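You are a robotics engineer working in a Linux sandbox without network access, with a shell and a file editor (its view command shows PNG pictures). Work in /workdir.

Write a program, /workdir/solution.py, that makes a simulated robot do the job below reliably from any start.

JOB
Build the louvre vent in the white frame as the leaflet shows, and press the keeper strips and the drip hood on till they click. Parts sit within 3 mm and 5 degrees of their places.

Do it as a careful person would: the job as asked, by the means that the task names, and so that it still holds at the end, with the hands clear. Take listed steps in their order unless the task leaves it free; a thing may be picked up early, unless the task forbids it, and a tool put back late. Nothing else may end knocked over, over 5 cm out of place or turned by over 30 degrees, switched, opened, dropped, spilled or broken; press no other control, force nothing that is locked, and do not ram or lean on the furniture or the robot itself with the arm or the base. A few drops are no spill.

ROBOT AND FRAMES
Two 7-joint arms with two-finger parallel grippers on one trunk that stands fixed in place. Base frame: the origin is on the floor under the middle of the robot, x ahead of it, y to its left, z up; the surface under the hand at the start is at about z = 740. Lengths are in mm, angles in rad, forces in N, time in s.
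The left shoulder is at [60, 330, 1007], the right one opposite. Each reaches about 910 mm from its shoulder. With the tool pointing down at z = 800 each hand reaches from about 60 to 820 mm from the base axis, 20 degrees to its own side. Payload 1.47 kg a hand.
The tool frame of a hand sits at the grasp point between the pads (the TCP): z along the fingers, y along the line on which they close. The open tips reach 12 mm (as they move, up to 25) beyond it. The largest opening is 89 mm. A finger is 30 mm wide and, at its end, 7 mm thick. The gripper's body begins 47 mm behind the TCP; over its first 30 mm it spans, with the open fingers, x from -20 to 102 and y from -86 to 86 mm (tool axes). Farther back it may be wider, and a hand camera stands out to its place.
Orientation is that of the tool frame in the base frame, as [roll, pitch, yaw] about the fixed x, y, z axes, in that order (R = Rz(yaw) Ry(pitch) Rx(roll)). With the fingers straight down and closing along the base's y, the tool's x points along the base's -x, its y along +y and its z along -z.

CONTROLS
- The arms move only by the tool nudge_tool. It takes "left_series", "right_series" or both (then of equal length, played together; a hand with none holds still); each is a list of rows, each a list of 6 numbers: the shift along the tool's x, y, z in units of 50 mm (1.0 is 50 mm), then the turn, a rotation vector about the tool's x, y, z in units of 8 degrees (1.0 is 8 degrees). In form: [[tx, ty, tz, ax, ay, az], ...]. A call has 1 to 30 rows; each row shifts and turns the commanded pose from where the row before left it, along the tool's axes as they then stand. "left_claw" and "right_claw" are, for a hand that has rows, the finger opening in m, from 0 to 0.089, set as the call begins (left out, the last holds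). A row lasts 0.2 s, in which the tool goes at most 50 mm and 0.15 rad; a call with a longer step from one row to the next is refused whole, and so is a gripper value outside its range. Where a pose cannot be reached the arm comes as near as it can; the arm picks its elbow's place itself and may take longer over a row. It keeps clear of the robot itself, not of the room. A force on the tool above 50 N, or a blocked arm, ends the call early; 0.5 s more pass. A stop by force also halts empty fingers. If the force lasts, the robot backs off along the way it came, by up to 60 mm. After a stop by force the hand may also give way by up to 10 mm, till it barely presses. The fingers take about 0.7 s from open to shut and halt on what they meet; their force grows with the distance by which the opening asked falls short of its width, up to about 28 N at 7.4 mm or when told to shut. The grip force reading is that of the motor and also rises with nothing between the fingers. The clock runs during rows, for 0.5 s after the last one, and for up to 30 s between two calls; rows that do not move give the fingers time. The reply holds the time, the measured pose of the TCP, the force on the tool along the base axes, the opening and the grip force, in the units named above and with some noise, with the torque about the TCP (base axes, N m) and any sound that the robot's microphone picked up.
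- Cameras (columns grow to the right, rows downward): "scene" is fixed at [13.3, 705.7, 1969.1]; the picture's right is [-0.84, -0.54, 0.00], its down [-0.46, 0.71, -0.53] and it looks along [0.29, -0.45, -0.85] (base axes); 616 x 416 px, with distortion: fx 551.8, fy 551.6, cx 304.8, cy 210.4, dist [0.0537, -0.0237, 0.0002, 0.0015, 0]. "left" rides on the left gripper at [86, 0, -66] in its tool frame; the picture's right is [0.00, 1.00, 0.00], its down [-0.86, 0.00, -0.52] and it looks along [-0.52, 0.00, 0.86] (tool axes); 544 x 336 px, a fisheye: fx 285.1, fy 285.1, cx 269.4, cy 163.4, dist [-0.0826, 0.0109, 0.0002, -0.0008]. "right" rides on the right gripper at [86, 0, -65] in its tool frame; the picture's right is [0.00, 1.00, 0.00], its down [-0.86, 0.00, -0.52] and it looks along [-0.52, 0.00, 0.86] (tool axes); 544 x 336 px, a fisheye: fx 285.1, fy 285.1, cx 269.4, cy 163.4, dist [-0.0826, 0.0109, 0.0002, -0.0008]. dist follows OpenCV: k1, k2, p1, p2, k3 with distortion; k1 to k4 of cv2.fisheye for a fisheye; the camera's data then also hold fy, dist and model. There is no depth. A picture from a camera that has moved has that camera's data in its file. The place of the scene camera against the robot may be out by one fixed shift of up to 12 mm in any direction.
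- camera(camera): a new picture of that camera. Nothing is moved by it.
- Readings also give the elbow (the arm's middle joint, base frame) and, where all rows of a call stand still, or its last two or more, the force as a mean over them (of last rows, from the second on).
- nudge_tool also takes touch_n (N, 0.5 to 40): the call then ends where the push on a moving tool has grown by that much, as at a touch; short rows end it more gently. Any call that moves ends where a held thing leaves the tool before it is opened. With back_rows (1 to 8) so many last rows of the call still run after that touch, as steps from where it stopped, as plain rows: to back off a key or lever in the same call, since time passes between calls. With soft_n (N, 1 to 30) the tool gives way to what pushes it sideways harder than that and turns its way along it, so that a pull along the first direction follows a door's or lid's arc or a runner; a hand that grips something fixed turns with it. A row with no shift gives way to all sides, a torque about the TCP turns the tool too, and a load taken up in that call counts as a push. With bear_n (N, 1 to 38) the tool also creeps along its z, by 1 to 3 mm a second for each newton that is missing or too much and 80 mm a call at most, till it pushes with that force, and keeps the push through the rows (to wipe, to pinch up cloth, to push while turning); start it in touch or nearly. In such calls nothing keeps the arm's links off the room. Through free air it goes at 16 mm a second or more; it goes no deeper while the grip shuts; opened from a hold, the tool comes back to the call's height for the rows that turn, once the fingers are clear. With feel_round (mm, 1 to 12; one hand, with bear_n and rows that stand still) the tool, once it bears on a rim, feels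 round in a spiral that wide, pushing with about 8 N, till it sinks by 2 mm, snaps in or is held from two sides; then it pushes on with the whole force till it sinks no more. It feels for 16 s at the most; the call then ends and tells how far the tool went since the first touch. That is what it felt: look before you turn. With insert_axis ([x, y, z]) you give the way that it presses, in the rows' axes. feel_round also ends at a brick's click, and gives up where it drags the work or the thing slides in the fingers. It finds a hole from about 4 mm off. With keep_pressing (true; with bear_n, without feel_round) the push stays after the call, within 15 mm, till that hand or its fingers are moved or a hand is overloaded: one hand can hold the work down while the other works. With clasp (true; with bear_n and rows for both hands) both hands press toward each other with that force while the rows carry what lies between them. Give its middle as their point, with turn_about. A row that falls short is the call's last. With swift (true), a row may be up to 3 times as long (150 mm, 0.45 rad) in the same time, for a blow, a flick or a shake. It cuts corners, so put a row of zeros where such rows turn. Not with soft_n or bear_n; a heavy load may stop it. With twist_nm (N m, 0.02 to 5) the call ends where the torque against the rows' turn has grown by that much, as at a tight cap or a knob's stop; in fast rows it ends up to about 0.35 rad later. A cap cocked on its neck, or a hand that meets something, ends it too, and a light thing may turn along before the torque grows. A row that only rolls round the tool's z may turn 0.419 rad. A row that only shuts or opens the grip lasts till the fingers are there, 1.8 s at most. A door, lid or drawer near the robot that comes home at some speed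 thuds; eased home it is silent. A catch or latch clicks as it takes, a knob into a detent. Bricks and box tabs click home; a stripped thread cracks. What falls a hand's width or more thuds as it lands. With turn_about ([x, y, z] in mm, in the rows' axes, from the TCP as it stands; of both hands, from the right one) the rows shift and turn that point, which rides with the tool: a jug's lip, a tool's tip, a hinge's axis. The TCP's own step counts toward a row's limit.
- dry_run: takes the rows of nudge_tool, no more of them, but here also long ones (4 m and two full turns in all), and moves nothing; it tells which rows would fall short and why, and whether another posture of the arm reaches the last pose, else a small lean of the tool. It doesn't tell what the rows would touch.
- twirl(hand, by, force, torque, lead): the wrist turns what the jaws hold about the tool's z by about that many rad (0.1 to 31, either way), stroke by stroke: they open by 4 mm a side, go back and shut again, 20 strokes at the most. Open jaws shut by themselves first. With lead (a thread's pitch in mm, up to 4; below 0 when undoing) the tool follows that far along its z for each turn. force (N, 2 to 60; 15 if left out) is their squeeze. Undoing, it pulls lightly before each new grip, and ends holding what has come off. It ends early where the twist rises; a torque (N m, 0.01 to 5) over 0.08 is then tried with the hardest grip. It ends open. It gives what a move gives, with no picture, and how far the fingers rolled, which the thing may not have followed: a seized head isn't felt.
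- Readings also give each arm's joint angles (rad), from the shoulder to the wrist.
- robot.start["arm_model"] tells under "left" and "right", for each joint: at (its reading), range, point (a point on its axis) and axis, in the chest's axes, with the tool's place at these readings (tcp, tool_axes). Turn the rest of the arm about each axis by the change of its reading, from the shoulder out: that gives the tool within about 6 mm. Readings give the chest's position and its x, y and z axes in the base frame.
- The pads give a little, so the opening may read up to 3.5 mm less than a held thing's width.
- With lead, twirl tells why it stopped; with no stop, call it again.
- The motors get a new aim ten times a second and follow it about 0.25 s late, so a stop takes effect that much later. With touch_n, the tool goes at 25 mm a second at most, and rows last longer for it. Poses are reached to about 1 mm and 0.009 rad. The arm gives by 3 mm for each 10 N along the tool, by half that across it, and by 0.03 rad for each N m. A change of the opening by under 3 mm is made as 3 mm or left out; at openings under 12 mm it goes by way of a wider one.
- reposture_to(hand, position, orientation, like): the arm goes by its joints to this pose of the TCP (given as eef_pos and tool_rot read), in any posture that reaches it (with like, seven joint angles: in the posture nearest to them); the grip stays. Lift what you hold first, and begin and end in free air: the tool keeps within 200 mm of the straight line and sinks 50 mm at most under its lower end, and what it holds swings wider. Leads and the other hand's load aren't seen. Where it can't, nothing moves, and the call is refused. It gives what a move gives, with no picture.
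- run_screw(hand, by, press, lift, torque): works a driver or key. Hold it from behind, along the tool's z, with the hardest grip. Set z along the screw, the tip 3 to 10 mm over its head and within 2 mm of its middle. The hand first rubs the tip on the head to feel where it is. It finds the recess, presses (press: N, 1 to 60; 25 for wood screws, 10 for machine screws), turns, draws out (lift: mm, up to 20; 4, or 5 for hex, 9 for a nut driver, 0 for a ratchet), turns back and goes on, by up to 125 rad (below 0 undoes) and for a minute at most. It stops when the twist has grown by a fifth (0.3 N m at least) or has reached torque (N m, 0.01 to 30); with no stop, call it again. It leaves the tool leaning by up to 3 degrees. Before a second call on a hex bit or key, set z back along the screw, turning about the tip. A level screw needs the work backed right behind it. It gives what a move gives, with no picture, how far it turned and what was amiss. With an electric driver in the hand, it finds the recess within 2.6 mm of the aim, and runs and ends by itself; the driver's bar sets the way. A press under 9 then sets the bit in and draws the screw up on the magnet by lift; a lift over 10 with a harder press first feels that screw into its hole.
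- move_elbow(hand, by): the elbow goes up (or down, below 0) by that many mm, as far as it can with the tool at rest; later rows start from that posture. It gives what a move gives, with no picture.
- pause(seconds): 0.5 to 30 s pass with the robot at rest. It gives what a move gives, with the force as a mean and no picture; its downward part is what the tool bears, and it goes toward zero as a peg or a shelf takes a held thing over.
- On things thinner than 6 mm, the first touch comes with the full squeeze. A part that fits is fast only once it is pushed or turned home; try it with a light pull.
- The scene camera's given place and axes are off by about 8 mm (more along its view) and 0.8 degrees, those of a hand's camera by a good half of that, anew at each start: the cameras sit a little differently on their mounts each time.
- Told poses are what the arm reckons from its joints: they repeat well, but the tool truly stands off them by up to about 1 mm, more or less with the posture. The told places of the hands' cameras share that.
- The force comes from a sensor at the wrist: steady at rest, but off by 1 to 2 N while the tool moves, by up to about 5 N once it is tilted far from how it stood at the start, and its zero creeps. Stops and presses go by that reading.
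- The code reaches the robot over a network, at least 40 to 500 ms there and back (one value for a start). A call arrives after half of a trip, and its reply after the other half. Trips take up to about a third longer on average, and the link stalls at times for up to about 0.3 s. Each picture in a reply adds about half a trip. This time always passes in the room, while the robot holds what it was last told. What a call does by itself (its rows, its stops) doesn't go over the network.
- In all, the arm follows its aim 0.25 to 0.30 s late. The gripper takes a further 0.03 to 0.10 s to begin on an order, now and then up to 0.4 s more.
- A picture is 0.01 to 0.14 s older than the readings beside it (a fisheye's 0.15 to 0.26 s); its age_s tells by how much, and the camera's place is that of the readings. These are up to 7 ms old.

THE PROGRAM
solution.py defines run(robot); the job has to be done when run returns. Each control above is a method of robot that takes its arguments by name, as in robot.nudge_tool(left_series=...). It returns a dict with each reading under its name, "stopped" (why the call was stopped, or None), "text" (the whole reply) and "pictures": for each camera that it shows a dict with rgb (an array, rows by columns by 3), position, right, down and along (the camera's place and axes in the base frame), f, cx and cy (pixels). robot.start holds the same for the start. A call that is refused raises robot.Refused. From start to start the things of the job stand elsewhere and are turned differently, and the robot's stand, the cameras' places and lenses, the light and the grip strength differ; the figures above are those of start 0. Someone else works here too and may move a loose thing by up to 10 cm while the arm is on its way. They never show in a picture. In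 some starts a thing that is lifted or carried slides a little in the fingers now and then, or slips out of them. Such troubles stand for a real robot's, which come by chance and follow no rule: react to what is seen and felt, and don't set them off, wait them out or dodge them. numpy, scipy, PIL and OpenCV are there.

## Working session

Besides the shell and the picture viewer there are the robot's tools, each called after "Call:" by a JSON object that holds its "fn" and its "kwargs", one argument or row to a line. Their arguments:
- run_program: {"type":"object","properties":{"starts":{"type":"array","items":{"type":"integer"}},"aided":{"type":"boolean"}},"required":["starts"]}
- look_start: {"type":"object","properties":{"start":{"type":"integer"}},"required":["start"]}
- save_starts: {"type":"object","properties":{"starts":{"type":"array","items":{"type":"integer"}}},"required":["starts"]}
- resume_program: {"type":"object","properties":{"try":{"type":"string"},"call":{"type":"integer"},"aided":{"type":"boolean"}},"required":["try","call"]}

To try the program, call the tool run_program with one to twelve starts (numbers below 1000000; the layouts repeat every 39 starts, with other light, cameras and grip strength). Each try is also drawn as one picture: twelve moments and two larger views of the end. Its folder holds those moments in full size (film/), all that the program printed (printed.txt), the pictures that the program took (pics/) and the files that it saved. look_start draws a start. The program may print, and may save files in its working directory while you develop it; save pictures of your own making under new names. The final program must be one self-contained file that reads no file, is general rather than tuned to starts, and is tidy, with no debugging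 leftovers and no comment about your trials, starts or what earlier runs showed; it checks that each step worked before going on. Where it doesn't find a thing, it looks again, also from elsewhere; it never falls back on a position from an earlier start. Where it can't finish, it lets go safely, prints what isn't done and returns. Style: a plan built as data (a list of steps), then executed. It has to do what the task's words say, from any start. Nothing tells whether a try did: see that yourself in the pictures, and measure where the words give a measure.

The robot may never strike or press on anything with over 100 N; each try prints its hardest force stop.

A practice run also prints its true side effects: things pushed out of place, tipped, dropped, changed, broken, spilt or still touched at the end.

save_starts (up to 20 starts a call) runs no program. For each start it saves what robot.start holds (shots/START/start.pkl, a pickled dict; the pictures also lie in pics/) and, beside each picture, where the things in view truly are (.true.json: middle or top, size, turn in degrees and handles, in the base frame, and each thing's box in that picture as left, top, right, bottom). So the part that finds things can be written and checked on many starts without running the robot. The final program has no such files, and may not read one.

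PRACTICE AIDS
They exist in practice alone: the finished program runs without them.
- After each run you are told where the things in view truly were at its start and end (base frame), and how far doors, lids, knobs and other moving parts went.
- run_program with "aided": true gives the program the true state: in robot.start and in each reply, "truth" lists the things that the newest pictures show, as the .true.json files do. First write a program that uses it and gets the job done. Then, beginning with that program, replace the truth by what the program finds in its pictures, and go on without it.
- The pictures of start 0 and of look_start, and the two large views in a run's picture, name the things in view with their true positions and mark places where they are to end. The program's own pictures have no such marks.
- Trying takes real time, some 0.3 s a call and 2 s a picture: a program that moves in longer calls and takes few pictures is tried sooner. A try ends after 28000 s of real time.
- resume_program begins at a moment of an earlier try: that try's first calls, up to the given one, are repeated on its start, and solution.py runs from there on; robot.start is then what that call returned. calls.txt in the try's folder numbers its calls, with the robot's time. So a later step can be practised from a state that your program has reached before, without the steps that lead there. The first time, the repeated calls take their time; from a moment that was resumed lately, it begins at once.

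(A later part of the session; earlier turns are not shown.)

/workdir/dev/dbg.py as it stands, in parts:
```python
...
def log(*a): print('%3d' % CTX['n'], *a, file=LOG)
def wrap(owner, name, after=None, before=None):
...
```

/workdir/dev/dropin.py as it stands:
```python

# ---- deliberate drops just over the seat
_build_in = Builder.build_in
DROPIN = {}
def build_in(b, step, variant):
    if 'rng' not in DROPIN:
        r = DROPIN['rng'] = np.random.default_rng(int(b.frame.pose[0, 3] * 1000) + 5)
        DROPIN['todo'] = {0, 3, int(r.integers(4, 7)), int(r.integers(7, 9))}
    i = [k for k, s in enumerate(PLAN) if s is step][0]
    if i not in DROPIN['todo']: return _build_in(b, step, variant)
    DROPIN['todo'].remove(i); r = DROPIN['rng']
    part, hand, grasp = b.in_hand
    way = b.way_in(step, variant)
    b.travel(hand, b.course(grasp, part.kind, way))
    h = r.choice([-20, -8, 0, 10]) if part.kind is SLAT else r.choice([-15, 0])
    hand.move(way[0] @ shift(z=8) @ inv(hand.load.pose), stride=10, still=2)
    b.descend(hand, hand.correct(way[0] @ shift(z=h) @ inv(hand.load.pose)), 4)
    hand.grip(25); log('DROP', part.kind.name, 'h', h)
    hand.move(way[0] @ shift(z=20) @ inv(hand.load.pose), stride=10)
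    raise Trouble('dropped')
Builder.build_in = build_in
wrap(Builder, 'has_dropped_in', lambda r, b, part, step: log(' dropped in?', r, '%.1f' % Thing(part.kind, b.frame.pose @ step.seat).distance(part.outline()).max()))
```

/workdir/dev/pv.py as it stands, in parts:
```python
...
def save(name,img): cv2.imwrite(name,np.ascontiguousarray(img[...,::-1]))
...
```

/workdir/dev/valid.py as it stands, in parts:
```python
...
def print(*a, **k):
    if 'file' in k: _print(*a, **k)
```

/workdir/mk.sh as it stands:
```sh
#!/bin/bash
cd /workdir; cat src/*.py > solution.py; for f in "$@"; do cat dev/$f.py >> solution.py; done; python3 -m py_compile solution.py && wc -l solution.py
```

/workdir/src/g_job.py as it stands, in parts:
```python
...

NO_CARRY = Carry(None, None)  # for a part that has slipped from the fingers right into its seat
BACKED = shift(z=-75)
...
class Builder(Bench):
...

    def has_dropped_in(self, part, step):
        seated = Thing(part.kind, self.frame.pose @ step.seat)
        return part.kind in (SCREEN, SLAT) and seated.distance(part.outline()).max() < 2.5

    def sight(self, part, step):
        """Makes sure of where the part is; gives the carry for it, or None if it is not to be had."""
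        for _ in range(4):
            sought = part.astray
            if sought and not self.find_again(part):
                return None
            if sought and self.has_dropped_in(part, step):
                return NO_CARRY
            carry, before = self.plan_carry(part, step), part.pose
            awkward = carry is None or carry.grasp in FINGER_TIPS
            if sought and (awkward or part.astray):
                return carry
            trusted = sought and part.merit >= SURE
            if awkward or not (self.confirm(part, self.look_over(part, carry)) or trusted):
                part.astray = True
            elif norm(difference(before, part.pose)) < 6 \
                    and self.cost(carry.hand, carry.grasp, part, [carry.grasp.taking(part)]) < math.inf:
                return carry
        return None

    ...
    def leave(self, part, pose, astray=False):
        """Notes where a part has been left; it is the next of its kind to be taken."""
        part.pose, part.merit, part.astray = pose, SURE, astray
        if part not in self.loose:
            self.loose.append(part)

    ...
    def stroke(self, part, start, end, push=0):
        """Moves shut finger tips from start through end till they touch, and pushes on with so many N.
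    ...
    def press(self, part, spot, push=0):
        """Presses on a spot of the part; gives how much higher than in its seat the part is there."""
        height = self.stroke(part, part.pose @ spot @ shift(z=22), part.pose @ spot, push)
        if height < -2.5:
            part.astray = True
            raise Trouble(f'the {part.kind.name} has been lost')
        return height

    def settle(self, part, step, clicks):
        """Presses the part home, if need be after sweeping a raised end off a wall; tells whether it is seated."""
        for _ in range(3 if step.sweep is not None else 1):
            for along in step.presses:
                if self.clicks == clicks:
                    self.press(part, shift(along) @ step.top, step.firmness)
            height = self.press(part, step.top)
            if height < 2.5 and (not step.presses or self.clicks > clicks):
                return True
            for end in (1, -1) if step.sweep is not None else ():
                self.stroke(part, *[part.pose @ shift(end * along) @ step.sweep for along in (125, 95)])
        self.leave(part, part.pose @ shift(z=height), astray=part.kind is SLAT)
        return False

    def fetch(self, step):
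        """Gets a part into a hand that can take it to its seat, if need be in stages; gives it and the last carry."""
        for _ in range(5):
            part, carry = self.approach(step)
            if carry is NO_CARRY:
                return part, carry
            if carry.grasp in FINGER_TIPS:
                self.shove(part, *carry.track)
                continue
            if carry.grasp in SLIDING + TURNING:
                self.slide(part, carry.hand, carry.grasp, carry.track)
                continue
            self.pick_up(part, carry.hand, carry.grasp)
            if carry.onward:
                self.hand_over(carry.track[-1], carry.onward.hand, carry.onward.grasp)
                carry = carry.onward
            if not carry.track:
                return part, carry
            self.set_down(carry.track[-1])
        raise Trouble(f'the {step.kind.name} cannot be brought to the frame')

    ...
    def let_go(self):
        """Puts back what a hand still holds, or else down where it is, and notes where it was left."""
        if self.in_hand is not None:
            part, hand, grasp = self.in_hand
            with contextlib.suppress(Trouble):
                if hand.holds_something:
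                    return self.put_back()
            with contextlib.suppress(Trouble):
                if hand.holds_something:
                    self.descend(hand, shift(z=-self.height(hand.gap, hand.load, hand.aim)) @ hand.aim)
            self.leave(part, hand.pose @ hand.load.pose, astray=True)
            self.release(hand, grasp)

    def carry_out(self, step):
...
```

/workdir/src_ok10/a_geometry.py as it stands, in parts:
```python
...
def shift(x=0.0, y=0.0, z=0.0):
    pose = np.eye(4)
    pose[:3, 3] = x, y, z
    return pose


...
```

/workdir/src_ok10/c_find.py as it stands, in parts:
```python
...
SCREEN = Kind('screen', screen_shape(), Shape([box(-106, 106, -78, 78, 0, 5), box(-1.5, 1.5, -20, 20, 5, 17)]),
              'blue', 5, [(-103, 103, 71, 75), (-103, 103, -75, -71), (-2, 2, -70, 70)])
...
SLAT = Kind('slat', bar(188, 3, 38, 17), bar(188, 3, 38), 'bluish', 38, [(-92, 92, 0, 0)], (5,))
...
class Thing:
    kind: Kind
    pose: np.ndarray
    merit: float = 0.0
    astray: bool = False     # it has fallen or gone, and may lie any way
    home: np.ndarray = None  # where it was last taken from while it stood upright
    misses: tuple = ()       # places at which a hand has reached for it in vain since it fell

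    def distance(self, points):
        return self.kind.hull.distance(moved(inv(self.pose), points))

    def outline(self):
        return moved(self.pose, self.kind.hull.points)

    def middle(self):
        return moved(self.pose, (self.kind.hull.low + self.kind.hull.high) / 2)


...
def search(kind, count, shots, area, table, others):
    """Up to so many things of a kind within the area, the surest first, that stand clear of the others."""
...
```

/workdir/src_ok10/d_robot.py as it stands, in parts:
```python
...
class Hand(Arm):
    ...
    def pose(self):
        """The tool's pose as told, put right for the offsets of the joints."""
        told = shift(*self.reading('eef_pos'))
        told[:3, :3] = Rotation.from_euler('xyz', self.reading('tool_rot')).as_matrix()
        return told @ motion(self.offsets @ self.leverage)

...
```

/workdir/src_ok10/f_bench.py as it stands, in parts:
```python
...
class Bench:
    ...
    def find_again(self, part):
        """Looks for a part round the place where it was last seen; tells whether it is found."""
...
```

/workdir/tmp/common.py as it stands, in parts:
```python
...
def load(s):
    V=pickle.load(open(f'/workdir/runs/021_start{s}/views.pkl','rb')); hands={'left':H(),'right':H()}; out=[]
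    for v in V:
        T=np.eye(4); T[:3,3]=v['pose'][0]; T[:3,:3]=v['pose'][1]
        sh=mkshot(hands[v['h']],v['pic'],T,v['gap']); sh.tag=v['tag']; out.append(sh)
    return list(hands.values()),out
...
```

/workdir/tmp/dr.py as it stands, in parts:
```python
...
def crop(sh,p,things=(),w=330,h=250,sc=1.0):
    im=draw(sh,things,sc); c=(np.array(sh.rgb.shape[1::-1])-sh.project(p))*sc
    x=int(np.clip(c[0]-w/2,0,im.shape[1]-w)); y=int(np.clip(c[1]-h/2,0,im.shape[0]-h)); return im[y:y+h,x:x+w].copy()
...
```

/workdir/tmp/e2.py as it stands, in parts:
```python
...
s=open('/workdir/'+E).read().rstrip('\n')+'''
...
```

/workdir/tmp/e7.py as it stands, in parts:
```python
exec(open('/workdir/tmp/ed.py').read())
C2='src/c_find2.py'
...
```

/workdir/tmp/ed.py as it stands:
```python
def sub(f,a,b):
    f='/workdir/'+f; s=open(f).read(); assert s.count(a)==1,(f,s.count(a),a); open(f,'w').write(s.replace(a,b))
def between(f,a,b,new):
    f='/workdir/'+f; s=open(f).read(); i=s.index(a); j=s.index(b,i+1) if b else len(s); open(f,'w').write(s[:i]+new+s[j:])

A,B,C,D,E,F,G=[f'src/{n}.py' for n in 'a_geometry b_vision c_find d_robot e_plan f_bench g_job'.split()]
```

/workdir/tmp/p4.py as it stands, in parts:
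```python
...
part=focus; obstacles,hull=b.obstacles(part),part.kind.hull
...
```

```bash
cd /workdir && ./lg.sh 068_start23 search | awk '$1>=543 && $1<=612' | cut -c1-170; echo; ./lg.sh 068_start8 search | awk '$1>=515 && $1<=625' | grep -v "   at " | cut -c1-170; grep -h "stroke" runs/05[0-7]*/log.txt | awk '$3==0{print $6}' | sort -n | awk '{b=int($1*2+100)/2-50; h[b]++} END{for(k in h) print k, h[k]}' | sort -n | tr '\n' ';'; grep -n "SLOT_\|COMB_\|FLOOR\|FIRST_SLOT" src/a_geometry.py | head -20
```

```text
543   hunt 3s [153, 101, 100, 94, 94, 93]
543  find_again True slat [516.4 -40.5 778.4] tilt 34 pitch -0 astray True merit 2.00  true [516.0, -16.0, 779.0] tilt 37
543  dropped in? False 25.5
543  plan (527.0 -40.6 762.7|90.0) left grasp(0 0 48|lean -0 -0|yaw 180) w3 lean 0 0.9s
551  picked gap 2.8 grip 24.9
560    at [ 0.01 -0.22  8.33] F [ 0.   -0.88  0.73] M [ -10. -120.  -72.]
560  lead_in -> None [ 0.01 -0.22  8.33] F [0.4 1.2 1.8]
568   stroke 0 N short 4.7 [ 0.  0. 38.]
570     other posture [ 1.71  0.03 -1.26  2.49 -1.22  0.25  0.04] [ 1.6   0.02 -1.14  2.49 -1.23  0.26  0.05]
573   stroke 0 N short 22.7 [95. -4. 49.]
578   stroke 0 N short -10.4 [-95.  -4.  49.]
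583   stroke 0 N short 1.1 [ 0.  0. 38.]
583 == start the last slat in its slots by the near wall and let it slide home t 984.1
583  plan (611.1 254.8 744.8|90.1) left grasp(0 0 48|lean 0 -0|yaw -0) w3 lean 0 0.6s
588  confirm slat True [ 0.02 -0.2   0.   -0.  ] sup [0.83 0.5  0.59 0.47 0.53 0.6  0.64] 0.95 106
596  picked gap 2.8 grip 25.2
598     other posture [ 0.79  0.09  0.05  2.32 -1.02  0.53  0.11] [ 0.67  0.09  0.17  2.32 -1.03  0.54  0.12]
603    at [0.24 0.03 0.75] F [ 0.2  -0.25 -0.19] M [30. 22. -3.]
603  lead_in -> None [0.24 0.03 0.75] F [0.2 0.8 0.7]
611   stroke 0 N short -1.0 [ 0.    0.96 39.72]
611 == press a keeper strip onto the left comb t 1028.2
611  plan (662.0 291.7 739.8|92.4) left grasp(0 0 28|lean -0 -0|yaw 180) w19 lean 0 1.3s

515   hunt 4s [146, 134, 125, 125, 96, 96]
515  find_again True slat [465.9   2.1 780.7] tilt 34 pitch -0 astray True merit 2.00  true [466.0, -15.0, 779.0] tilt 37
515  dropped in? False 17.2
515  plan (476.4 2.2 764.9|-90.1) left grasp(0 0 43|lean 0 -0|yaw -0) w3 lean 0 1.3s
517     other posture [ 0.77  0.08  0.    2.34 -0.99  0.48  0.04] [ 0.59  0.09  0.19  2.33 -1.01  0.5   0.06]
523  picked gap 2.6 grip 25.0
530  lead_in -> None [-0.3   0.33 12.47] F [-1.9 -0.4  0.5]
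538   stroke 0 N short 6.3 [ 0.  0. 38.]
543   stroke 0 N short -9.8 [95. -4. 49.]
548   stroke 0 N short 18.4 [-95.  -4.  49.]
553   stroke 0 N short 6.6 [ 0.  0. 38.]
558   stroke 0 N short -10.8 [95. -4. 49.]
563   stroke 0 N short 18.3 [-95.  -4.  49.]
568   stroke 0 N short 6.5 [ 0.  0. 38.]
573   stroke 0 N short -10.2 [95. -4. 49.]
578   stroke 0 N short 18.3 [-95.  -4.  49.]
578    TROUBLE in attempt the slat is not in its seat
578 == slide slat 6 into its slots t 1068.9
579     REFUSED left [ 0.57  0.45  0.51  1.91 -1.13  0.82  0.24] -> [-0.52 -0.51 -0.19  2.18 -0.09  1.46  1.77] it found no way there; nothing moved
580     other posture [-0.22 -0.06  0.41  1.92 -0.55  1.27  0.91] [-0.09 -0.06  0.29  1.92 -0.56  1.27  0.92]
596   hunt 3s [159, 157, 126, 75, 52]
596  find_again True slat [463.  -23.4 784.3] tilt 37 pitch -7 astray True merit 2.00  true [462.0, -23.0, 784.0] tilt 38
596  dropped in? False 19.3
596  plan (474.0 -26.3 769.1|84.9) left grasp(0 0 43|lean -0 -0|yaw 180) w3 lean 0 1.1s
605  picked gap 2.6 grip 25.1
611  lead_in -> None [-0.27 -0.7   0.86] F [-1.7  0.1 -0.6]
619   stroke 0 N short -0.2 [ 0.  0. 38.]
619 == start the last slat in its slots by the near wall and let it slide home t 1144.1
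619  plan (561.5 255.0 745.0|89.8) left grasp(0 0 48|lean -0 -0|yaw 180) w3 lean 0 0.7s
624  confirm slat True [-0.22  0.15  0.    0.  ] sup [0.87 0.56 0.53 0.46 0.49 0.59 0.54] 0.88 106
-11.5 1;-11 15;-10.5 33;-10 12;-9.5 6;-9 2;-7.5 1;-7 1;-6.5 1;-6 1;-5.5 1;-5 1;-1.5 10;-1 29;-0.5 96;0 345;0.5 48;1 2;6.5 2;7 3;10 18;10.5 15;11 1;36 1;45 1;46 1;47 1;152:SLOT_LEAN, SLOT_PITCH, FIRST_SLOT, SLOT_COUNT = 35.0, 27.0, -91.7, 7
153:FLOOR, COMB_HEIGHT, COMB_SEAT, END_WALL, SIDE_WALL = 13.0, 46.9, 88.5, 59.0, 39.0
158:    parts = [box(-135, 135, -122.8, 122.8, 0, 9.5), box(-130.8, -110, -59.7, 59.7, FLOOR, 34.7)]
160:        parts += [box(s * 95.2, s * 127, -114.9, 114.9, 9.5, FLOOR),
161:                  box(-95.2, 95.2, s * 69.1, s * 114.9, 9.5, FLOOR),
162:                  box(s * 107.1, s * 110.1, -98, 98, FLOOR, END_WALL),
163:                  box(-107.1, 107.1, s * 95.1, s * 98, FLOOR, SIDE_WALL)]
175:    lean = math.radians(SLOT_LEAN - 1)
178:    for k in range(SLOT_COUNT + 1):
179:        tooth = np.array([(-106.5, 10.5), (106.5, 10.5), (106.5, COMB_HEIGHT), (-106.5, COMB_HEIGHT)])
181:            if 0 <= slot < SLOT_COUNT:
182:                lip = np.array([FIRST_SLOT + slot * SLOT_PITCH, COMB_HEIGHT]) - side * 1.95 * across
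```

```bash
cd /workdir && python3 - <<'E'
import pickle
from PIL import Image
R=pickle.load(open('runs/068_start23/rec.pkl','rb'))
R=[r for r in R if 611<r['n']<730]
print([(r['n'],r['tag']) for r in R])
import glob
print(sorted(glob.glob('runs/068_start23/film/*')))
f=sorted(glob.glob('runs/068_start23/film/*'))[-1]
im=Image.open(f); print(im.size); im=im.crop((220,100,480,300)).resize((1040,800),Image.LANCZOS); im.save('tmp/a.png')
E
```

```text
[(616, 'look_over'), (700, 'find_again'), (703, 'find_again'), (706, 'find_again'), (709, 'find_again'), (712, 'find_again'), (716, 'look_over')]
['runs/068_start23/film/00_0s.png', 'runs/068_start23/film/01_48s.png', 'runs/068_start23/film/02_129s.png', 'runs/068_start23/film/03_219s.png', 'runs/068_start23/film/04_337s.png', 'runs/068_start23/film/05_528s.png', 'runs/068_start23/film/06_815s.png', 'runs/068_start23/film/07_1011s.png', 'runs/068_start23/film/08_1244s.png', 'runs/068_start23/film/09_1530s.png', 'runs/068_start23/film/10_1882s.png', 'runs/068_start23/film/11_2225s.png']
(640, 400)
```

View /workdir/tmp/a.png

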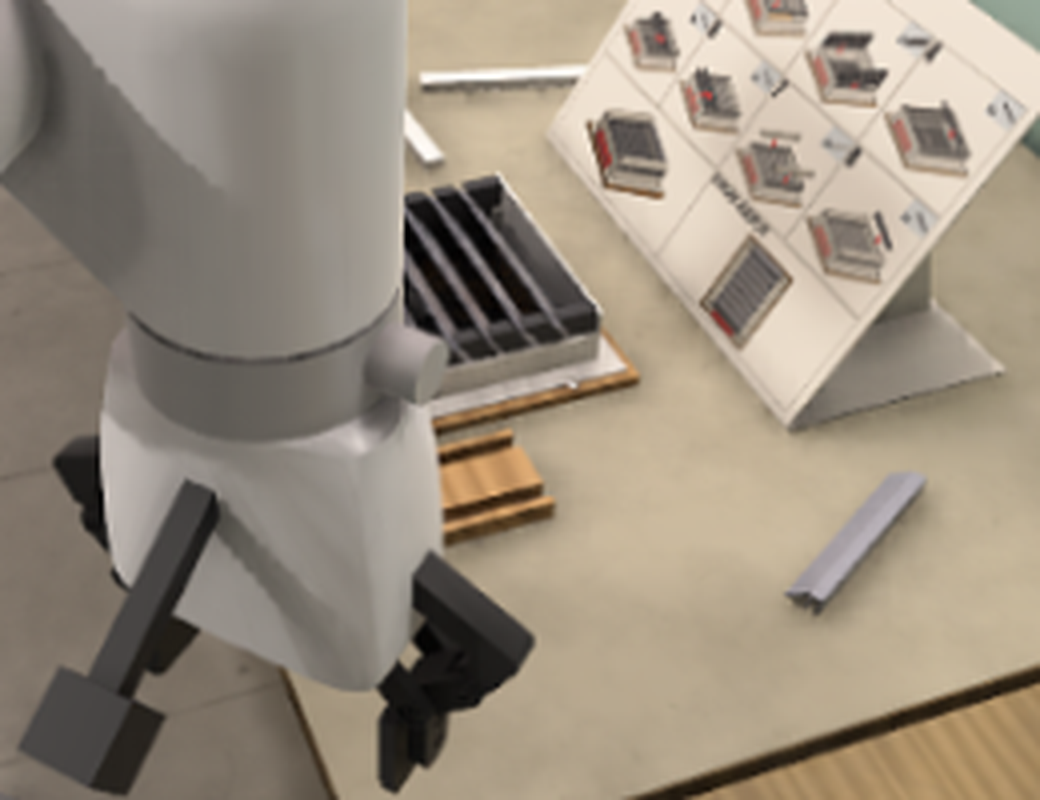

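```bash
cd /workdir && python3 - <<'E'
import glob,re
for f in sorted(glob.glob('runs/0[4-6]*/log.txt')):
    seq=[];out=[]
    for l in open(f):
        if '==' in l or 'end:' in l:
            if any(s.startswith('S') for s in seq): out.append(' '.join(seq))
            seq=[]
        m=re.search(r'stroke \S+ N short (\S+) \[ *(\S+)',l)
        if m: seq.append(('S' if abs(float(m.group(2).rstrip(']')))==95 else 'm')+m.group(1))
        if 'TROUBLE' in l and seq: seq.append('T')
    for o in out:
        if o.count('S')>2 or 'T' in o or any(float(s[1:])>-8 for s in o.split() if s[0]=='S'): print(f.split('/')[1],o)
        else: print('.',end='')
E
```

```text
....040_start110 m3.0 S-9.5 S-8.8 m3.0 S-9.8 S-9.1 m3.1 S-9.2 S-9.2 T
...040_start66 m9.3 S-9.6 S10.4 m-1.3
..................048_start21 m10.7 S-9.8 S10.6 m0.3
.048_start26 m10.7 S-10.2 S10.5 m0.0
048_start26 m6.9 S-9.8 S18.2 m6.9 S-10.3 S18.3 m6.7 S-10.0 S18.0 T
...............050_start8 m10.4 S10.4 S-10.5 m0.2
.052_start213 m7.1 S10.7 S-9.9 m-1.1
..052_start224 m10.3 S10.7 S-10.1 m0.1
...........053_start8 m10.2 S10.6 S-10.1 m0.1
..054_start15 m7.2 S11.0 S-10.1 m-1.0
.054_start38 m10.7 S10.7 S-9.8 m0.3
.054_start9 m10.1 S-10.9 S10.1 m-0.2
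...068_start23 m10.2 S10.5 S-10.4 m0.0
068_start23 m4.7 S22.7 S-10.4 m1.1
..068_start8 m6.3 S-9.8 S18.4 m6.6 S-10.8 S18.3 m6.5 S-10.2 S18.3 T
```

```bash
cd /workdir && python3 - <<'E'
exec(open('/workdir/tmp/ed.py').read())
sub(C, """    home: np.ndarray = None""", """    slipped: bool = False    # it has left the fingers, and they have not felt for it in its seat yet
    home: np.ndarray = None""")
between(G, "    def has_dropped_in(self, part, step):", "    def sight(", '''    def is_near_seat(self, part, step):
        """Whether a part seems to be in its seat, where pictures tell little of it."""
        seated = Thing(part.kind, self.frame.pose @ step.seat)
        return (abs((part.middle() - seated.middle()) @ self.frame.pose[:3, :3]) < [12, 35, 12]).all()

''')
sub(G, """            if sought and not self.find_again(part):
                return None
            if sought and self.has_dropped_in(part, step):
                return NO_CARRY
""", """            lost = sought and not self.find_again(part)
            if part.slipped and part.kind in (SCREEN, SLAT) and (lost or self.is_near_seat(part, step)):
                return NO_CARRY
            if lost:
                return None
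""")
sub(G, "# for a part that has slipped from the fingers right into its seat", "# for a part that may have slipped from the fingers right into its seat")
between(G, "    def settle(self, part, step, clicks):", "    def fetch(", '''    def sweep_ends(self, part, line):
        """Pushes a raised end of a slat off the wall; tells whether it gives way."""
        return all(self.stroke(part, *[part.pose @ shift(end * along) @ line for along in (125, 95)]) < 15
                   for end in (1, -1))

    def settle(self, part, step, clicks):
        """Presses the part home, if need be after sweeping its ends; tells whether it is seated."""
        part.slipped = False
        for _ in range(3):
            for along in step.presses:
                if self.clicks == clicks:
                    self.press(part, shift(along) @ step.top, step.firmness)
            height = self.press(part, step.top)
            if height < 2.5 and (not step.presses or self.clicks > clicks):
                return True
            if step.sweep is None or not self.sweep_ends(part, step.sweep):
                break
        self.leave(part, part.pose @ shift(z=height), astray=part.kind is SLAT)
        return False

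''')
sub(G, """            self.leave(part, hand.pose @ hand.load.pose, astray=True)
""", """            self.leave(part, hand.pose @ hand.load.pose, astray=True)
            part.slipped = True
""")
s=open('dev/dropin.py').read().split("wrap(Builder, 'has_dropped_in'")[0]
s=s.replace("{0, 3, int(r.integers(4, 7)), int(r.integers(7, 9))}","{int(r.choice([0, 9])), 3, int(r.integers(4, 7)), int(r.integers(7, 9))}")
s=s.replace("r.choice([-20, -8, 0, 10])","r.choice([-20, -8, -4, 0, 4])")
open('dev/dropin.py','w').write(s+"wrap(Builder, 'is_near_seat', lambda r, b, part, step: log(' near seat?', r, part.middle() - Thing(part.kind, b.frame.pose @ step.seat).middle()))\n")
E
grep -n "Thing(" src/*.py | grep -v "def \|class " | grep -E "Thing\([^()]*,[^()]*,[^()]*,[^()]*" ; ./mk.sh dbg dropin; awk 'length>120' src/*.py
```

```text
2053 solution.py
```

Call:
{"fn": "run_program", "kwargs": {
  "starts": [27,23,8,13,31,36,10,16],
  "aided": true
}}

```text
start 27: the program ran to its end; ended at 1231 s after 685 calls; force stops 0; side effects: none; picture: runs/069_start27/film.png
truly, at the start (base frame, mm): insect screen middle [514.0, -388.0, 748.0], turned 125.0 degrees; black slat comb middle [531.0, -126.0, 767.0], turned -90.0 degrees; black slat comb middle [531.0, -178.0, 767.0], turned -90.0 degrees; louvre slat middle [431.0, 305.0, 764.0], turned -90.0 degrees; louvre slat middle [461.0, 305.0, 764.0], turned -90.0 degrees; louvre slat middle [491.0, 305.0, 764.0], turned -90.0 degrees; louvre slat middle [521.0, 305.0, 764.0], turned -90.0 degrees; louvre slat middle [551.0, 305.0, 764.0], turned -90.0 degrees; louvre slat middle [581.0, 305.0, 764.0], turned -90.0 degrees; louvre slat middle [611.0, 305.0, 764.0], turned -90.0 degrees; white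 keeper strip middle [665.0, 322.0, 746.0], turned -3.0 degrees; white keeper strip middle [818.0, 394.0, 746.0], turned -13.0 degrees; drip hood middle [782.0, -321.0, 747.0], turned -13.0 degrees; label middle [579.0, 565.0, 815.0], turned -90.0 degrees
truly, at the end (base frame, mm): insect screen middle [567.0, 35.0, 761.0], turned -90.0 degrees; black slat comb middle [567.0, 123.0, 776.0], turned -90.0 degrees; black slat comb middle [567.0, -54.0, 776.0], turned -90.0 degrees; louvre slat middle [516.0, 35.0, 779.0], turned 90.0 degrees; louvre slat middle [624.0, 34.0, 779.0], turned -90.0 degrees; louvre slat middle [651.0, 35.0, 779.0], turned -90.0 degrees; louvre slat middle [597.0, 34.0, 779.0], turned 90.0 degrees; louvre slat middle [489.0, 35.0, 779.0], turned -90.0 degrees; louvre slat middle [570.0, 35.0, 779.0], turned 90.0 degrees; louvre slat middle [543.0, 34.0, 779.0], turned 90.0 degrees; white keeper strip middle [567.0, 123.0, 803.0], turned -90.0 degrees; white keeper strip middle [567.0, -54.0, 803.0], turned -90.0 degrees; drip hood middle [682.0, 35.0, 796.0], turned -90.0 degrees; label middle [579.0, 565.0, 815.0], turned -90.0 degrees; mailer right front ear middle [437.0, 770.0, 741.0], turned to -0.0 degrees (shut 90.0, open 0.0); mailer right inner wall middle [521.0, 697.0, 741.0], turned to 0.0 degrees (shut 90.0, open 0.0)
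truly, parts that move: mailer right front ear turns from 90 (shut) to 0 (open) degrees: -0 at the start, -0 to -0 on the way, -0 at the end; mailer right inner wall turns from 90 (shut) to 0 (open) degrees: 0 at the start, 0 to 0 on the way, 0 at the end; mailer right lid wing turns from 90 (shut) to 0 (open) degrees: 0 at the start, 0 to 0 on the way, 0 at the end
The louvre vent is built.

start 23: the program ran to its end; ended at 1260 s after 725 calls; force stops 0; side effects: none; picture: runs/069_start23/film.png
truly, at the start (base frame, mm): insect screen middle [510.0, -434.0, 748.0], turned -151.0 degrees; black slat comb middle [531.0, -176.0, 767.0], turned -90.0 degrees; black slat comb middle [656.0, -315.0, 763.0], turned -178.0 degrees; louvre slat middle [431.0, 255.0, 764.0], turned -90.0 degrees; louvre slat middle [461.0, 255.0, 764.0], turned -90.0 degrees; louvre slat middle [491.0, 255.0, 764.0], turned -90.0 degrees; louvre slat middle [521.0, 255.0, 764.0], turned -90.0 degrees; louvre slat middle [551.0, 255.0, 764.0], turned -90.0 degrees; louvre slat middle [581.0, 255.0, 764.0], turned -90.0 degrees; louvre slat middle [611.0, 255.0, 764.0], turned -90.0 degrees; white keeper strip middle [662.0, 292.0, 746.0], turned 2.0 degrees; white keeper strip middle [803.0, 295.0, 746.0], turned 75.0 degrees; drip hood middle [764.0, -332.0, 747.0], turned 29.0 degrees; label middle [579.0, 515.0, 815.0], turned -90.0 degrees; label feeder middle [617.0, 515.0, 777.0], turned -90.0 degrees
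truly, at the end (base frame, mm): insect screen middle [566.0, -15.0, 761.0], turned -90.0 degrees; black slat comb middle [567.0, -104.0, 776.0], turned -90.0 degrees; black slat comb middle [567.0, 73.0, 776.0], turned -90.0 degrees; louvre slat middle [543.0, -15.0, 779.0], turned 90.0 degrees; louvre slat middle [597.0, -16.0, 779.0], turned -90.0 degrees; louvre slat middle [651.0, -16.0, 779.0], turned 90.0 degrees; louvre slat middle [624.0, -15.0, 779.0], turned -90.0 degrees; louvre slat middle [570.0, -15.0, 779.0], turned -90.0 degrees; louvre slat middle [516.0, -15.0, 779.0], turned 90.0 degrees; louvre slat middle [489.0, -15.0, 779.0], turned 90.0 degrees; white keeper strip middle [567.0, 73.0, 803.0], turned 90.0 degrees; white keeper strip middle [567.0, -104.0, 803.0], turned 90.0 degrees; drip hood middle [682.0, -15.0, 796.0], turned -90.0 degrees; mailer right front ear middle [437.0, 720.0, 741.0], turned to -0.0 degrees (shut 90.0, open 0.0)
truly, parts that move: mailer right front ear turns from 90 (shut) to 0 (open) degrees: -0 at the start, -0 to -0 on the way, -0 at the end; mailer right inner wall turns from 90 (shut) to 0 (open) degrees: 0 at the start, 0 to 0 on the way, 0 at the end; mailer right outer wall turns from 90 (shut) to 0 (open) degrees: 0 at the start, 0 to 0 on the way, 0 at the end
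The louvre vent is built.

start 8: the program ran to its end; ended at 1193 s after 638 calls; force stops 0; side effects: none; picture: runs/069_start8/film.png
truly, at the start (base frame, mm): insect screen middle [518.0, -367.0, 748.0], turned 85.0 degrees; black slat comb middle [481.0, -176.0, 767.0], turned -90.0 degrees; black slat comb middle [481.0, -228.0, 767.0], turned -90.0 degrees; louvre slat middle [381.0, 255.0, 764.0], turned -90.0 degrees; louvre slat middle [411.0, 255.0, 764.0], turned -90.0 degrees; louvre slat middle [441.0, 255.0, 764.0], turned -90.0 degrees; louvre slat middle [471.0, 255.0, 764.0], turned -90.0 degrees; louvre slat middle [501.0, 255.0, 764.0], turned -90.0 degrees; louvre slat middle [531.0, 255.0, 764.0], turned -90.0 degrees; louvre slat middle [561.0, 255.0, 764.0], turned -90.0 degrees; white keeper strip middle [619.0, 256.0, 746.0], turned 3.0 degrees; white keeper strip middle [690.0, 304.0, 746.0], turned -7.0 degrees; drip hood middle [781.0, -325.0, 747.0], turned -2.0 degrees; label middle [529.0, 515.0, 815.0], turned -90.0 degrees; label feeder middle [567.0, 515.0, 777.0], turned -90.0 degrees
truly, at the end (base frame, mm): insect screen middle [517.0, -14.0, 761.0], turned 90.0 degrees; black slat comb middle [517.0, 73.0, 776.0], turned -90.0 degrees; black slat comb middle [516.0, -104.0, 776.0], turned -90.0 degrees; louvre slat middle [493.0, -15.0, 779.0], turned 90.0 degrees; louvre slat middle [520.0, -15.0, 779.0], turned -90.0 degrees; louvre slat middle [574.0, -16.0, 779.0], turned -90.0 degrees; louvre slat middle [601.0, -16.0, 779.0], turned -90.0 degrees; louvre slat middle [547.0, -15.0, 779.0], turned 90.0 degrees; louvre slat middle [466.0, -16.0, 779.0], turned -90.0 degrees; louvre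 slat middle [439.0, -15.0, 779.0], turned -90.0 degrees; white keeper strip middle [517.0, 73.0, 803.0], turned 90.0 degrees; white keeper strip middle [516.0, -104.0, 803.0], turned 90.0 degrees; drip hood middle [632.0, -15.0, 796.0], turned -90.0 degrees; label middle [529.0, 515.0, 815.0], turned -90.0 degrees; mailer right front ear middle [387.0, 720.0, 741.0], turned to -0.0 degrees (shut 90.0, open 0.0); mailer right inner wall middle [471.0, 647.0, 741.0], turned to 0.0 degrees (shut 90.0, open 0.0)
truly, parts that move: mailer right front ear turns from 90 (shut) to 0 (open) degrees: -0 at the start, -0 to -0 on the way, -0 at the end; mailer right inner wall turns from 90 (shut) to 0 (open) degrees: 0 at the start, 0 to 0 on the way, 0 at the end; mailer right wall top turns from 90 (shut) to 0 (open) degrees: 0 at the start, 0 to 0 on the way, 0 at the end; mailer right outer wall turns from 90 (shut) to 0 (open) degrees: 0 at the start, 0 to 0 on the way, 0 at the end
The louvre vent is built.

start 13: the program ran to its end; ended at 2709 s after 1616 calls; force stops 0; side effects: none; picture: runs/069_start13/film.png
truly, at the start (base frame, mm): insect screen middle [484.0, -484.0, 748.0], turned -32.0 degrees; black slat comb middle [481.0, -226.0, 767.0], turned -90.0 degrees; black slat comb middle [481.0, -278.0, 767.0], turned -90.0 degrees; louvre slat middle [381.0, 205.0, 764.0], turned -90.0 degrees; louvre slat middle [411.0, 205.0, 764.0], turned -90.0 degrees; louvre slat middle [441.0, 205.0, 764.0], turned -90.0 degrees; louvre slat middle [471.0, 205.0, 764.0], turned -90.0 degrees; louvre slat middle [501.0, 205.0, 764.0], turned -90.0 degrees; louvre slat middle [531.0, 205.0, 764.0], turned -90.0 degrees; louvre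 slat middle [561.0, 205.0, 764.0], turned -90.0 degrees; white keeper strip middle [611.0, 207.0, 746.0], turned 9.0 degrees; white keeper strip middle [682.0, 141.0, 746.0], turned 10.0 degrees; drip hood middle [757.0, -356.0, 747.0], turned 115.0 degrees; label middle [529.0, 465.0, 815.0], turned -90.0 degrees; label feeder middle [567.0, 465.0, 777.0], turned -90.0 degrees
truly, at the end (base frame, mm): insect screen middle [517.0, -66.0, 761.0], turned 90.0 degrees; black slat comb middle [516.0, 23.0, 777.0], turned -90.0 degrees; black slat comb middle [516.0, -153.0, 777.0], turned -90.0 degrees; louvre slat middle [465.0, -64.0, 779.0], turned -90.0 degrees; louvre slat middle [573.0, -64.0, 779.0], turned 90.0 degrees; louvre slat middle [600.0, -64.0, 779.0], turned 90.0 degrees; louvre slat middle [435.0, -44.0, 784.0], turned -84.0 degrees; louvre slat middle [492.0, -64.0, 779.0], turned 90.0 degrees; louvre slat middle [519.0, -64.0, 779.0], turned -90.0 degrees; louvre slat middle [359.0, -65.0, 741.0], turned -92.0 degrees; white keeper strip middle [611.0, 207.0, 746.0], turned 9.0 degrees; white keeper strip middle [694.0, 63.0, 746.0], turned 9.0 degrees; drip hood middle [757.0, -356.0, 747.0], turned 115.0 degrees; label middle [529.0, 465.0, 815.0], turned -90.0 degrees; mailer right front ear middle [387.0, 670.0, 741.0], turned to -0.0 degrees (shut 90.0, open 0.0); mailer right inner wall middle [471.0, 597.0, 741.0], turned to 0.0 degrees (shut 90.0, open 0.0)
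truly, parts that move: mailer right front ear turns from 90 (shut) to 0 (open) degrees: -0 at the start, -0 to -0 on the way, -0 at the end; mailer right inner wall turns from 90 (shut) to 0 (open) degrees: 0 at the start, 0 to 0 on the way, 0 at the end
Stopped: the keeper strip does not go in. Not done: press a keeper strip onto the left comb; press a keeper strip onto the right comb; press the drip hood onto the far wall

start 31: the program ran to its end; ended at 1255 s after 684 calls; force stops 0; side effects: none; picture: runs/069_start31/film.png
truly, at the start (base frame, mm): insect screen middle [496.0, -337.0, 748.0], turned -127.0 degrees; black slat comb middle [481.0, -76.0, 767.0], turned -90.0 degrees; black slat comb middle [481.0, -128.0, 767.0], turned -90.0 degrees; louvre slat middle [381.0, 355.0, 764.0], turned -90.0 degrees; louvre slat middle [411.0, 355.0, 764.0], turned -90.0 degrees; louvre slat middle [441.0, 355.0, 764.0], turned -90.0 degrees; louvre slat middle [471.0, 355.0, 764.0], turned -90.0 degrees; louvre slat middle [501.0, 355.0, 764.0], turned -90.0 degrees; louvre slat middle [531.0, 355.0, 764.0], turned -90.0 degrees; louvre slat middle [561.0, 355.0, 764.0], turned -90.0 degrees; white keeper strip middle [605.0, 347.0, 746.0], turned -2.0 degrees; white keeper strip middle [745.0, 378.0, 746.0], turned -107.0 degrees; drip hood middle [753.0, -211.0, 747.0], turned -166.0 degrees
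truly, at the end (base frame, mm): insect screen middle [517.0, 85.0, 761.0], turned -90.0 degrees; black slat comb middle [517.0, 173.0, 776.0], turned -90.0 degrees; black slat comb middle [517.0, -4.0, 776.0], turned -90.0 degrees; louvre slat middle [439.0, 85.0, 779.0], turned -90.0 degrees; louvre slat middle [520.0, 85.0, 779.0], turned -90.0 degrees; louvre slat middle [574.0, 85.0, 779.0], turned -90.0 degrees; louvre slat middle [601.0, 86.0, 779.0], turned 90.0 degrees; louvre slat middle [547.0, 85.0, 779.0], turned 90.0 degrees; louvre slat middle [493.0, 85.0, 779.0], turned 90.0 degrees; louvre slat middle [466.0, 85.0, 779.0], turned -90.0 degrees; white keeper strip middle [517.0, 173.0, 803.0], turned 90.0 degrees; white keeper strip middle [517.0, -4.0, 803.0], turned 90.0 degrees; drip hood middle [632.0, 85.0, 796.0], turned -90.0 degrees; label middle [529.0, 615.0, 815.0], turned -90.0 degrees; label feeder middle [567.0, 615.0, 777.0], turned -90.0 degrees; mailer right inner wall middle [471.0, 747.0, 741.0], turned to 0.0 degrees (shut 90.0, open 0.0)
truly, parts that move: mailer right inner wall turns from 90 (shut) to 0 (open) degrees: 0 at the start, 0 to 0 on the way, 0 at the end
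The louvre vent is built.

start 36: the program ran to its end; ended at 1345 s after 721 calls; force stops 0; side effects: none; picture: runs/069_start36/film.png
truly, at the start (base frame, mm): insect screen middle [441.0, -347.0, 748.0], turned 57.0 degrees; black slat comb middle [431.0, -126.0, 767.0], turned -90.0 degrees; black slat comb middle [431.0, -178.0, 767.0], turned -90.0 degrees; louvre slat middle [331.0, 305.0, 764.0], turned -90.0 degrees; louvre slat middle [361.0, 305.0, 764.0], turned -90.0 degrees; louvre slat middle [391.0, 305.0, 764.0], turned -90.0 degrees; louvre slat middle [421.0, 305.0, 764.0], turned -90.0 degrees; louvre slat middle [451.0, 305.0, 764.0], turned -90.0 degrees; louvre slat middle [481.0, 305.0, 764.0], turned -90.0 degrees; louvre slat middle [511.0, 305.0, 764.0], turned -90.0 degrees; white keeper strip middle [554.0, 290.0, 746.0], turned 1.0 degrees; white keeper strip middle [660.0, 218.0, 746.0], turned -7.0 degrees; drip hood middle [685.0, -286.0, 747.0], turned 151.0 degrees
truly, at the end (base frame, mm): insect screen middle [467.0, 36.0, 761.0], turned -90.0 degrees; black slat comb middle [465.0, -53.0, 776.0], turned -90.0 degrees; black slat comb middle [466.0, 123.0, 776.0], turned -90.0 degrees; louvre slat middle [415.0, 34.0, 779.0], turned -90.0 degrees; louvre slat middle [550.0, 34.0, 779.0], turned -90.0 degrees; louvre slat middle [469.0, 35.0, 779.0], turned 90.0 degrees; louvre slat middle [523.0, 35.0, 779.0], turned 90.0 degrees; louvre slat middle [442.0, 34.0, 779.0], turned -90.0 degrees; louvre slat middle [388.0, 35.0, 779.0], turned -90.0 degrees; louvre slat middle [496.0, 34.0, 779.0], turned -90.0 degrees; white keeper strip middle [465.0, -53.0, 803.0], turned 90.0 degrees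; white keeper strip middle [466.0, 123.0, 803.0], turned -90.0 degrees; drip hood middle [582.0, 35.0, 796.0], turned -90.0 degrees; label middle [479.0, 565.0, 815.0], turned -90.0 degrees; label feeder middle [517.0, 565.0, 777.0], turned -90.0 degrees; mailer right inner wall middle [421.0, 697.0, 741.0], turned to 0.0 degrees (shut 90.0, open 0.0)
truly, parts that move: mailer right inner wall turns from 90 (shut) to 0 (open) degrees: 0 at the start, 0 to 0 on the way, 0 at the end; mailer right lid wing turns from 90 (shut) to 0 (open) degrees: 0 at the start, 0 to 0 on the way, 0 at the end
The louvre vent is built.

start 10: the program ran to its end; ended at 1269 s after 676 calls; force stops 0; side effects: none; picture: runs/069_start10/film.png
truly, at the start (base frame, mm): insect screen middle [485.0, -402.0, 748.0], turned 115.0 degrees; black slat comb middle [481.0, -176.0, 767.0], turned -90.0 degrees; black slat comb middle [481.0, -228.0, 767.0], turned -90.0 degrees; louvre slat middle [381.0, 255.0, 764.0], turned -90.0 degrees; louvre slat middle [411.0, 255.0, 764.0], turned -90.0 degrees; louvre slat middle [441.0, 255.0, 764.0], turned -90.0 degrees; louvre slat middle [471.0, 255.0, 764.0], turned -90.0 degrees; louvre slat middle [501.0, 255.0, 764.0], turned -90.0 degrees; louvre slat middle [531.0, 255.0, 764.0], turned -90.0 degrees; louvre slat middle [561.0, 255.0, 764.0], turned -90.0 degrees; white keeper strip middle [612.0, 237.0, 746.0], turned -9.0 degrees; white keeper strip middle [678.0, 258.0, 746.0], turned -4.0 degrees; drip hood middle [669.0, -282.0, 747.0], turned -74.0 degrees; label middle [529.0, 515.0, 815.0], turned -90.0 degrees; label feeder middle [567.0, 515.0, 777.0], turned -90.0 degrees
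truly, at the end (base frame, mm): insect screen middle [517.0, -15.0, 761.0], turned 90.0 degrees; black slat comb middle [516.0, 73.0, 776.0], turned -90.0 degrees; black slat comb middle [516.0, -104.0, 776.0], turned -90.0 degrees; louvre slat middle [519.0, -16.0, 779.0], turned 90.0 degrees; louvre slat middle [600.0, -16.0, 779.0], turned -90.0 degrees; louvre slat middle [573.0, -16.0, 779.0], turned -90.0 degrees; louvre slat middle [546.0, -15.0, 779.0], turned 90.0 degrees; louvre slat middle [492.0, -14.0, 779.0], turned 90.0 degrees; louvre slat middle [465.0, -15.0, 779.0], turned 90.0 degrees; louvre slat middle [438.0, -15.0, 779.0], turned -90.0 degrees; white keeper strip middle [516.0, -104.0, 803.0], turned 90.0 degrees; white keeper strip middle [516.0, 73.0, 803.0], turned -90.0 degrees; drip hood middle [632.0, -15.0, 796.0], turned -90.0 degrees; label middle [529.0, 515.0, 815.0], turned -90.0 degrees; mailer right front ear middle [387.0, 720.0, 741.0], turned to -0.0 degrees (shut 90.0, open 0.0); mailer right inner wall middle [471.0, 647.0, 741.0], turned to 0.0 degrees (shut 90.0, open 0.0)
truly, parts that move: mailer right front ear turns from 90 (shut) to 0 (open) degrees: -0 at the start, -0 to -0 on the way, -0 at the end; mailer right inner wall turns from 90 (shut) to 0 (open) degrees: 0 at the start, 0 to 0 on the way, 0 at the end; mailer right wall top turns from 90 (shut) to 0 (open) degrees: 0 at the start, 0 to 0 on the way, 0 at the end; mailer right outer wall turns from 90 (shut) to 0 (open) degrees: 0 at the start, 0 to 0 on the way, 0 at the end
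The louvre vent is built.

start 16: the program ran to its end; ended at 2180 s after 1385 calls; force stops 0; side effects: none; picture: runs/069_start16/film.png
truly, at the start (base frame, mm): insect screen middle [561.0, -251.0, 748.0], turned -97.0 degrees; black slat comb middle [581.0, -76.0, 767.0], turned -90.0 degrees; black slat comb middle [581.0, -128.0, 767.0], turned -90.0 degrees; louvre slat middle [481.0, 355.0, 764.0], turned -90.0 degrees; louvre slat middle [511.0, 355.0, 764.0], turned -90.0 degrees; louvre slat middle [541.0, 355.0, 764.0], turned -90.0 degrees; louvre slat middle [571.0, 355.0, 764.0], turned -90.0 degrees; louvre slat middle [601.0, 355.0, 764.0], turned -90.0 degrees; louvre slat middle [631.0, 355.0, 764.0], turned -90.0 degrees; louvre slat middle [661.0, 355.0, 764.0], turned -90.0 degrees; white keeper strip middle [722.0, 398.0, 746.0], turned -3.0 degrees; white keeper strip middle [849.0, 430.0, 746.0], turned -48.0 degrees; drip hood middle [772.0, -155.0, 747.0], turned -143.0 degrees
truly, at the end (base frame, mm): insect screen middle [617.0, 85.0, 761.0], turned 90.0 degrees; black slat comb middle [616.0, 173.0, 776.0], turned -90.0 degrees; black slat comb middle [617.0, -4.0, 776.0], turned -90.0 degrees; louvre slat middle [560.0, 113.0, 785.0], turned 95.0 degrees; louvre slat middle [674.0, 85.0, 779.0], turned 90.0 degrees; louvre slat middle [620.0, 85.0, 779.0], turned 90.0 degrees; louvre slat middle [701.0, 84.0, 779.0], turned 90.0 degrees; louvre slat middle [593.0, 86.0, 779.0], turned 90.0 degrees; louvre slat middle [647.0, 86.0, 779.0], turned 90.0 degrees; louvre slat middle [539.0, 86.0, 779.0], turned -90.0 degrees; white keeper strip middle [715.0, 401.0, 746.0], turned -3.0 degrees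; white keeper strip middle [849.0, 430.0, 746.0], turned -48.0 degrees; drip hood middle [772.0, -155.0, 747.0], turned -143.0 degrees; label middle [629.0, 615.0, 815.0], turned -90.0 degrees
truly, parts that move: mailer right inner wall turns from 90 (shut) to 0 (open) degrees: 0 at the start, 0 to 0 on the way, 0 at the end; mailer right back ear turns from 90 (shut) to 0 (open) degrees: 0 at the start, 0 to 0 on the way, 0 at the end
Stopped: the keeper strip does not go in. Not done: press a keeper strip onto the left comb; press a keeper strip onto the right comb; press the drip hood onto the far wall
```

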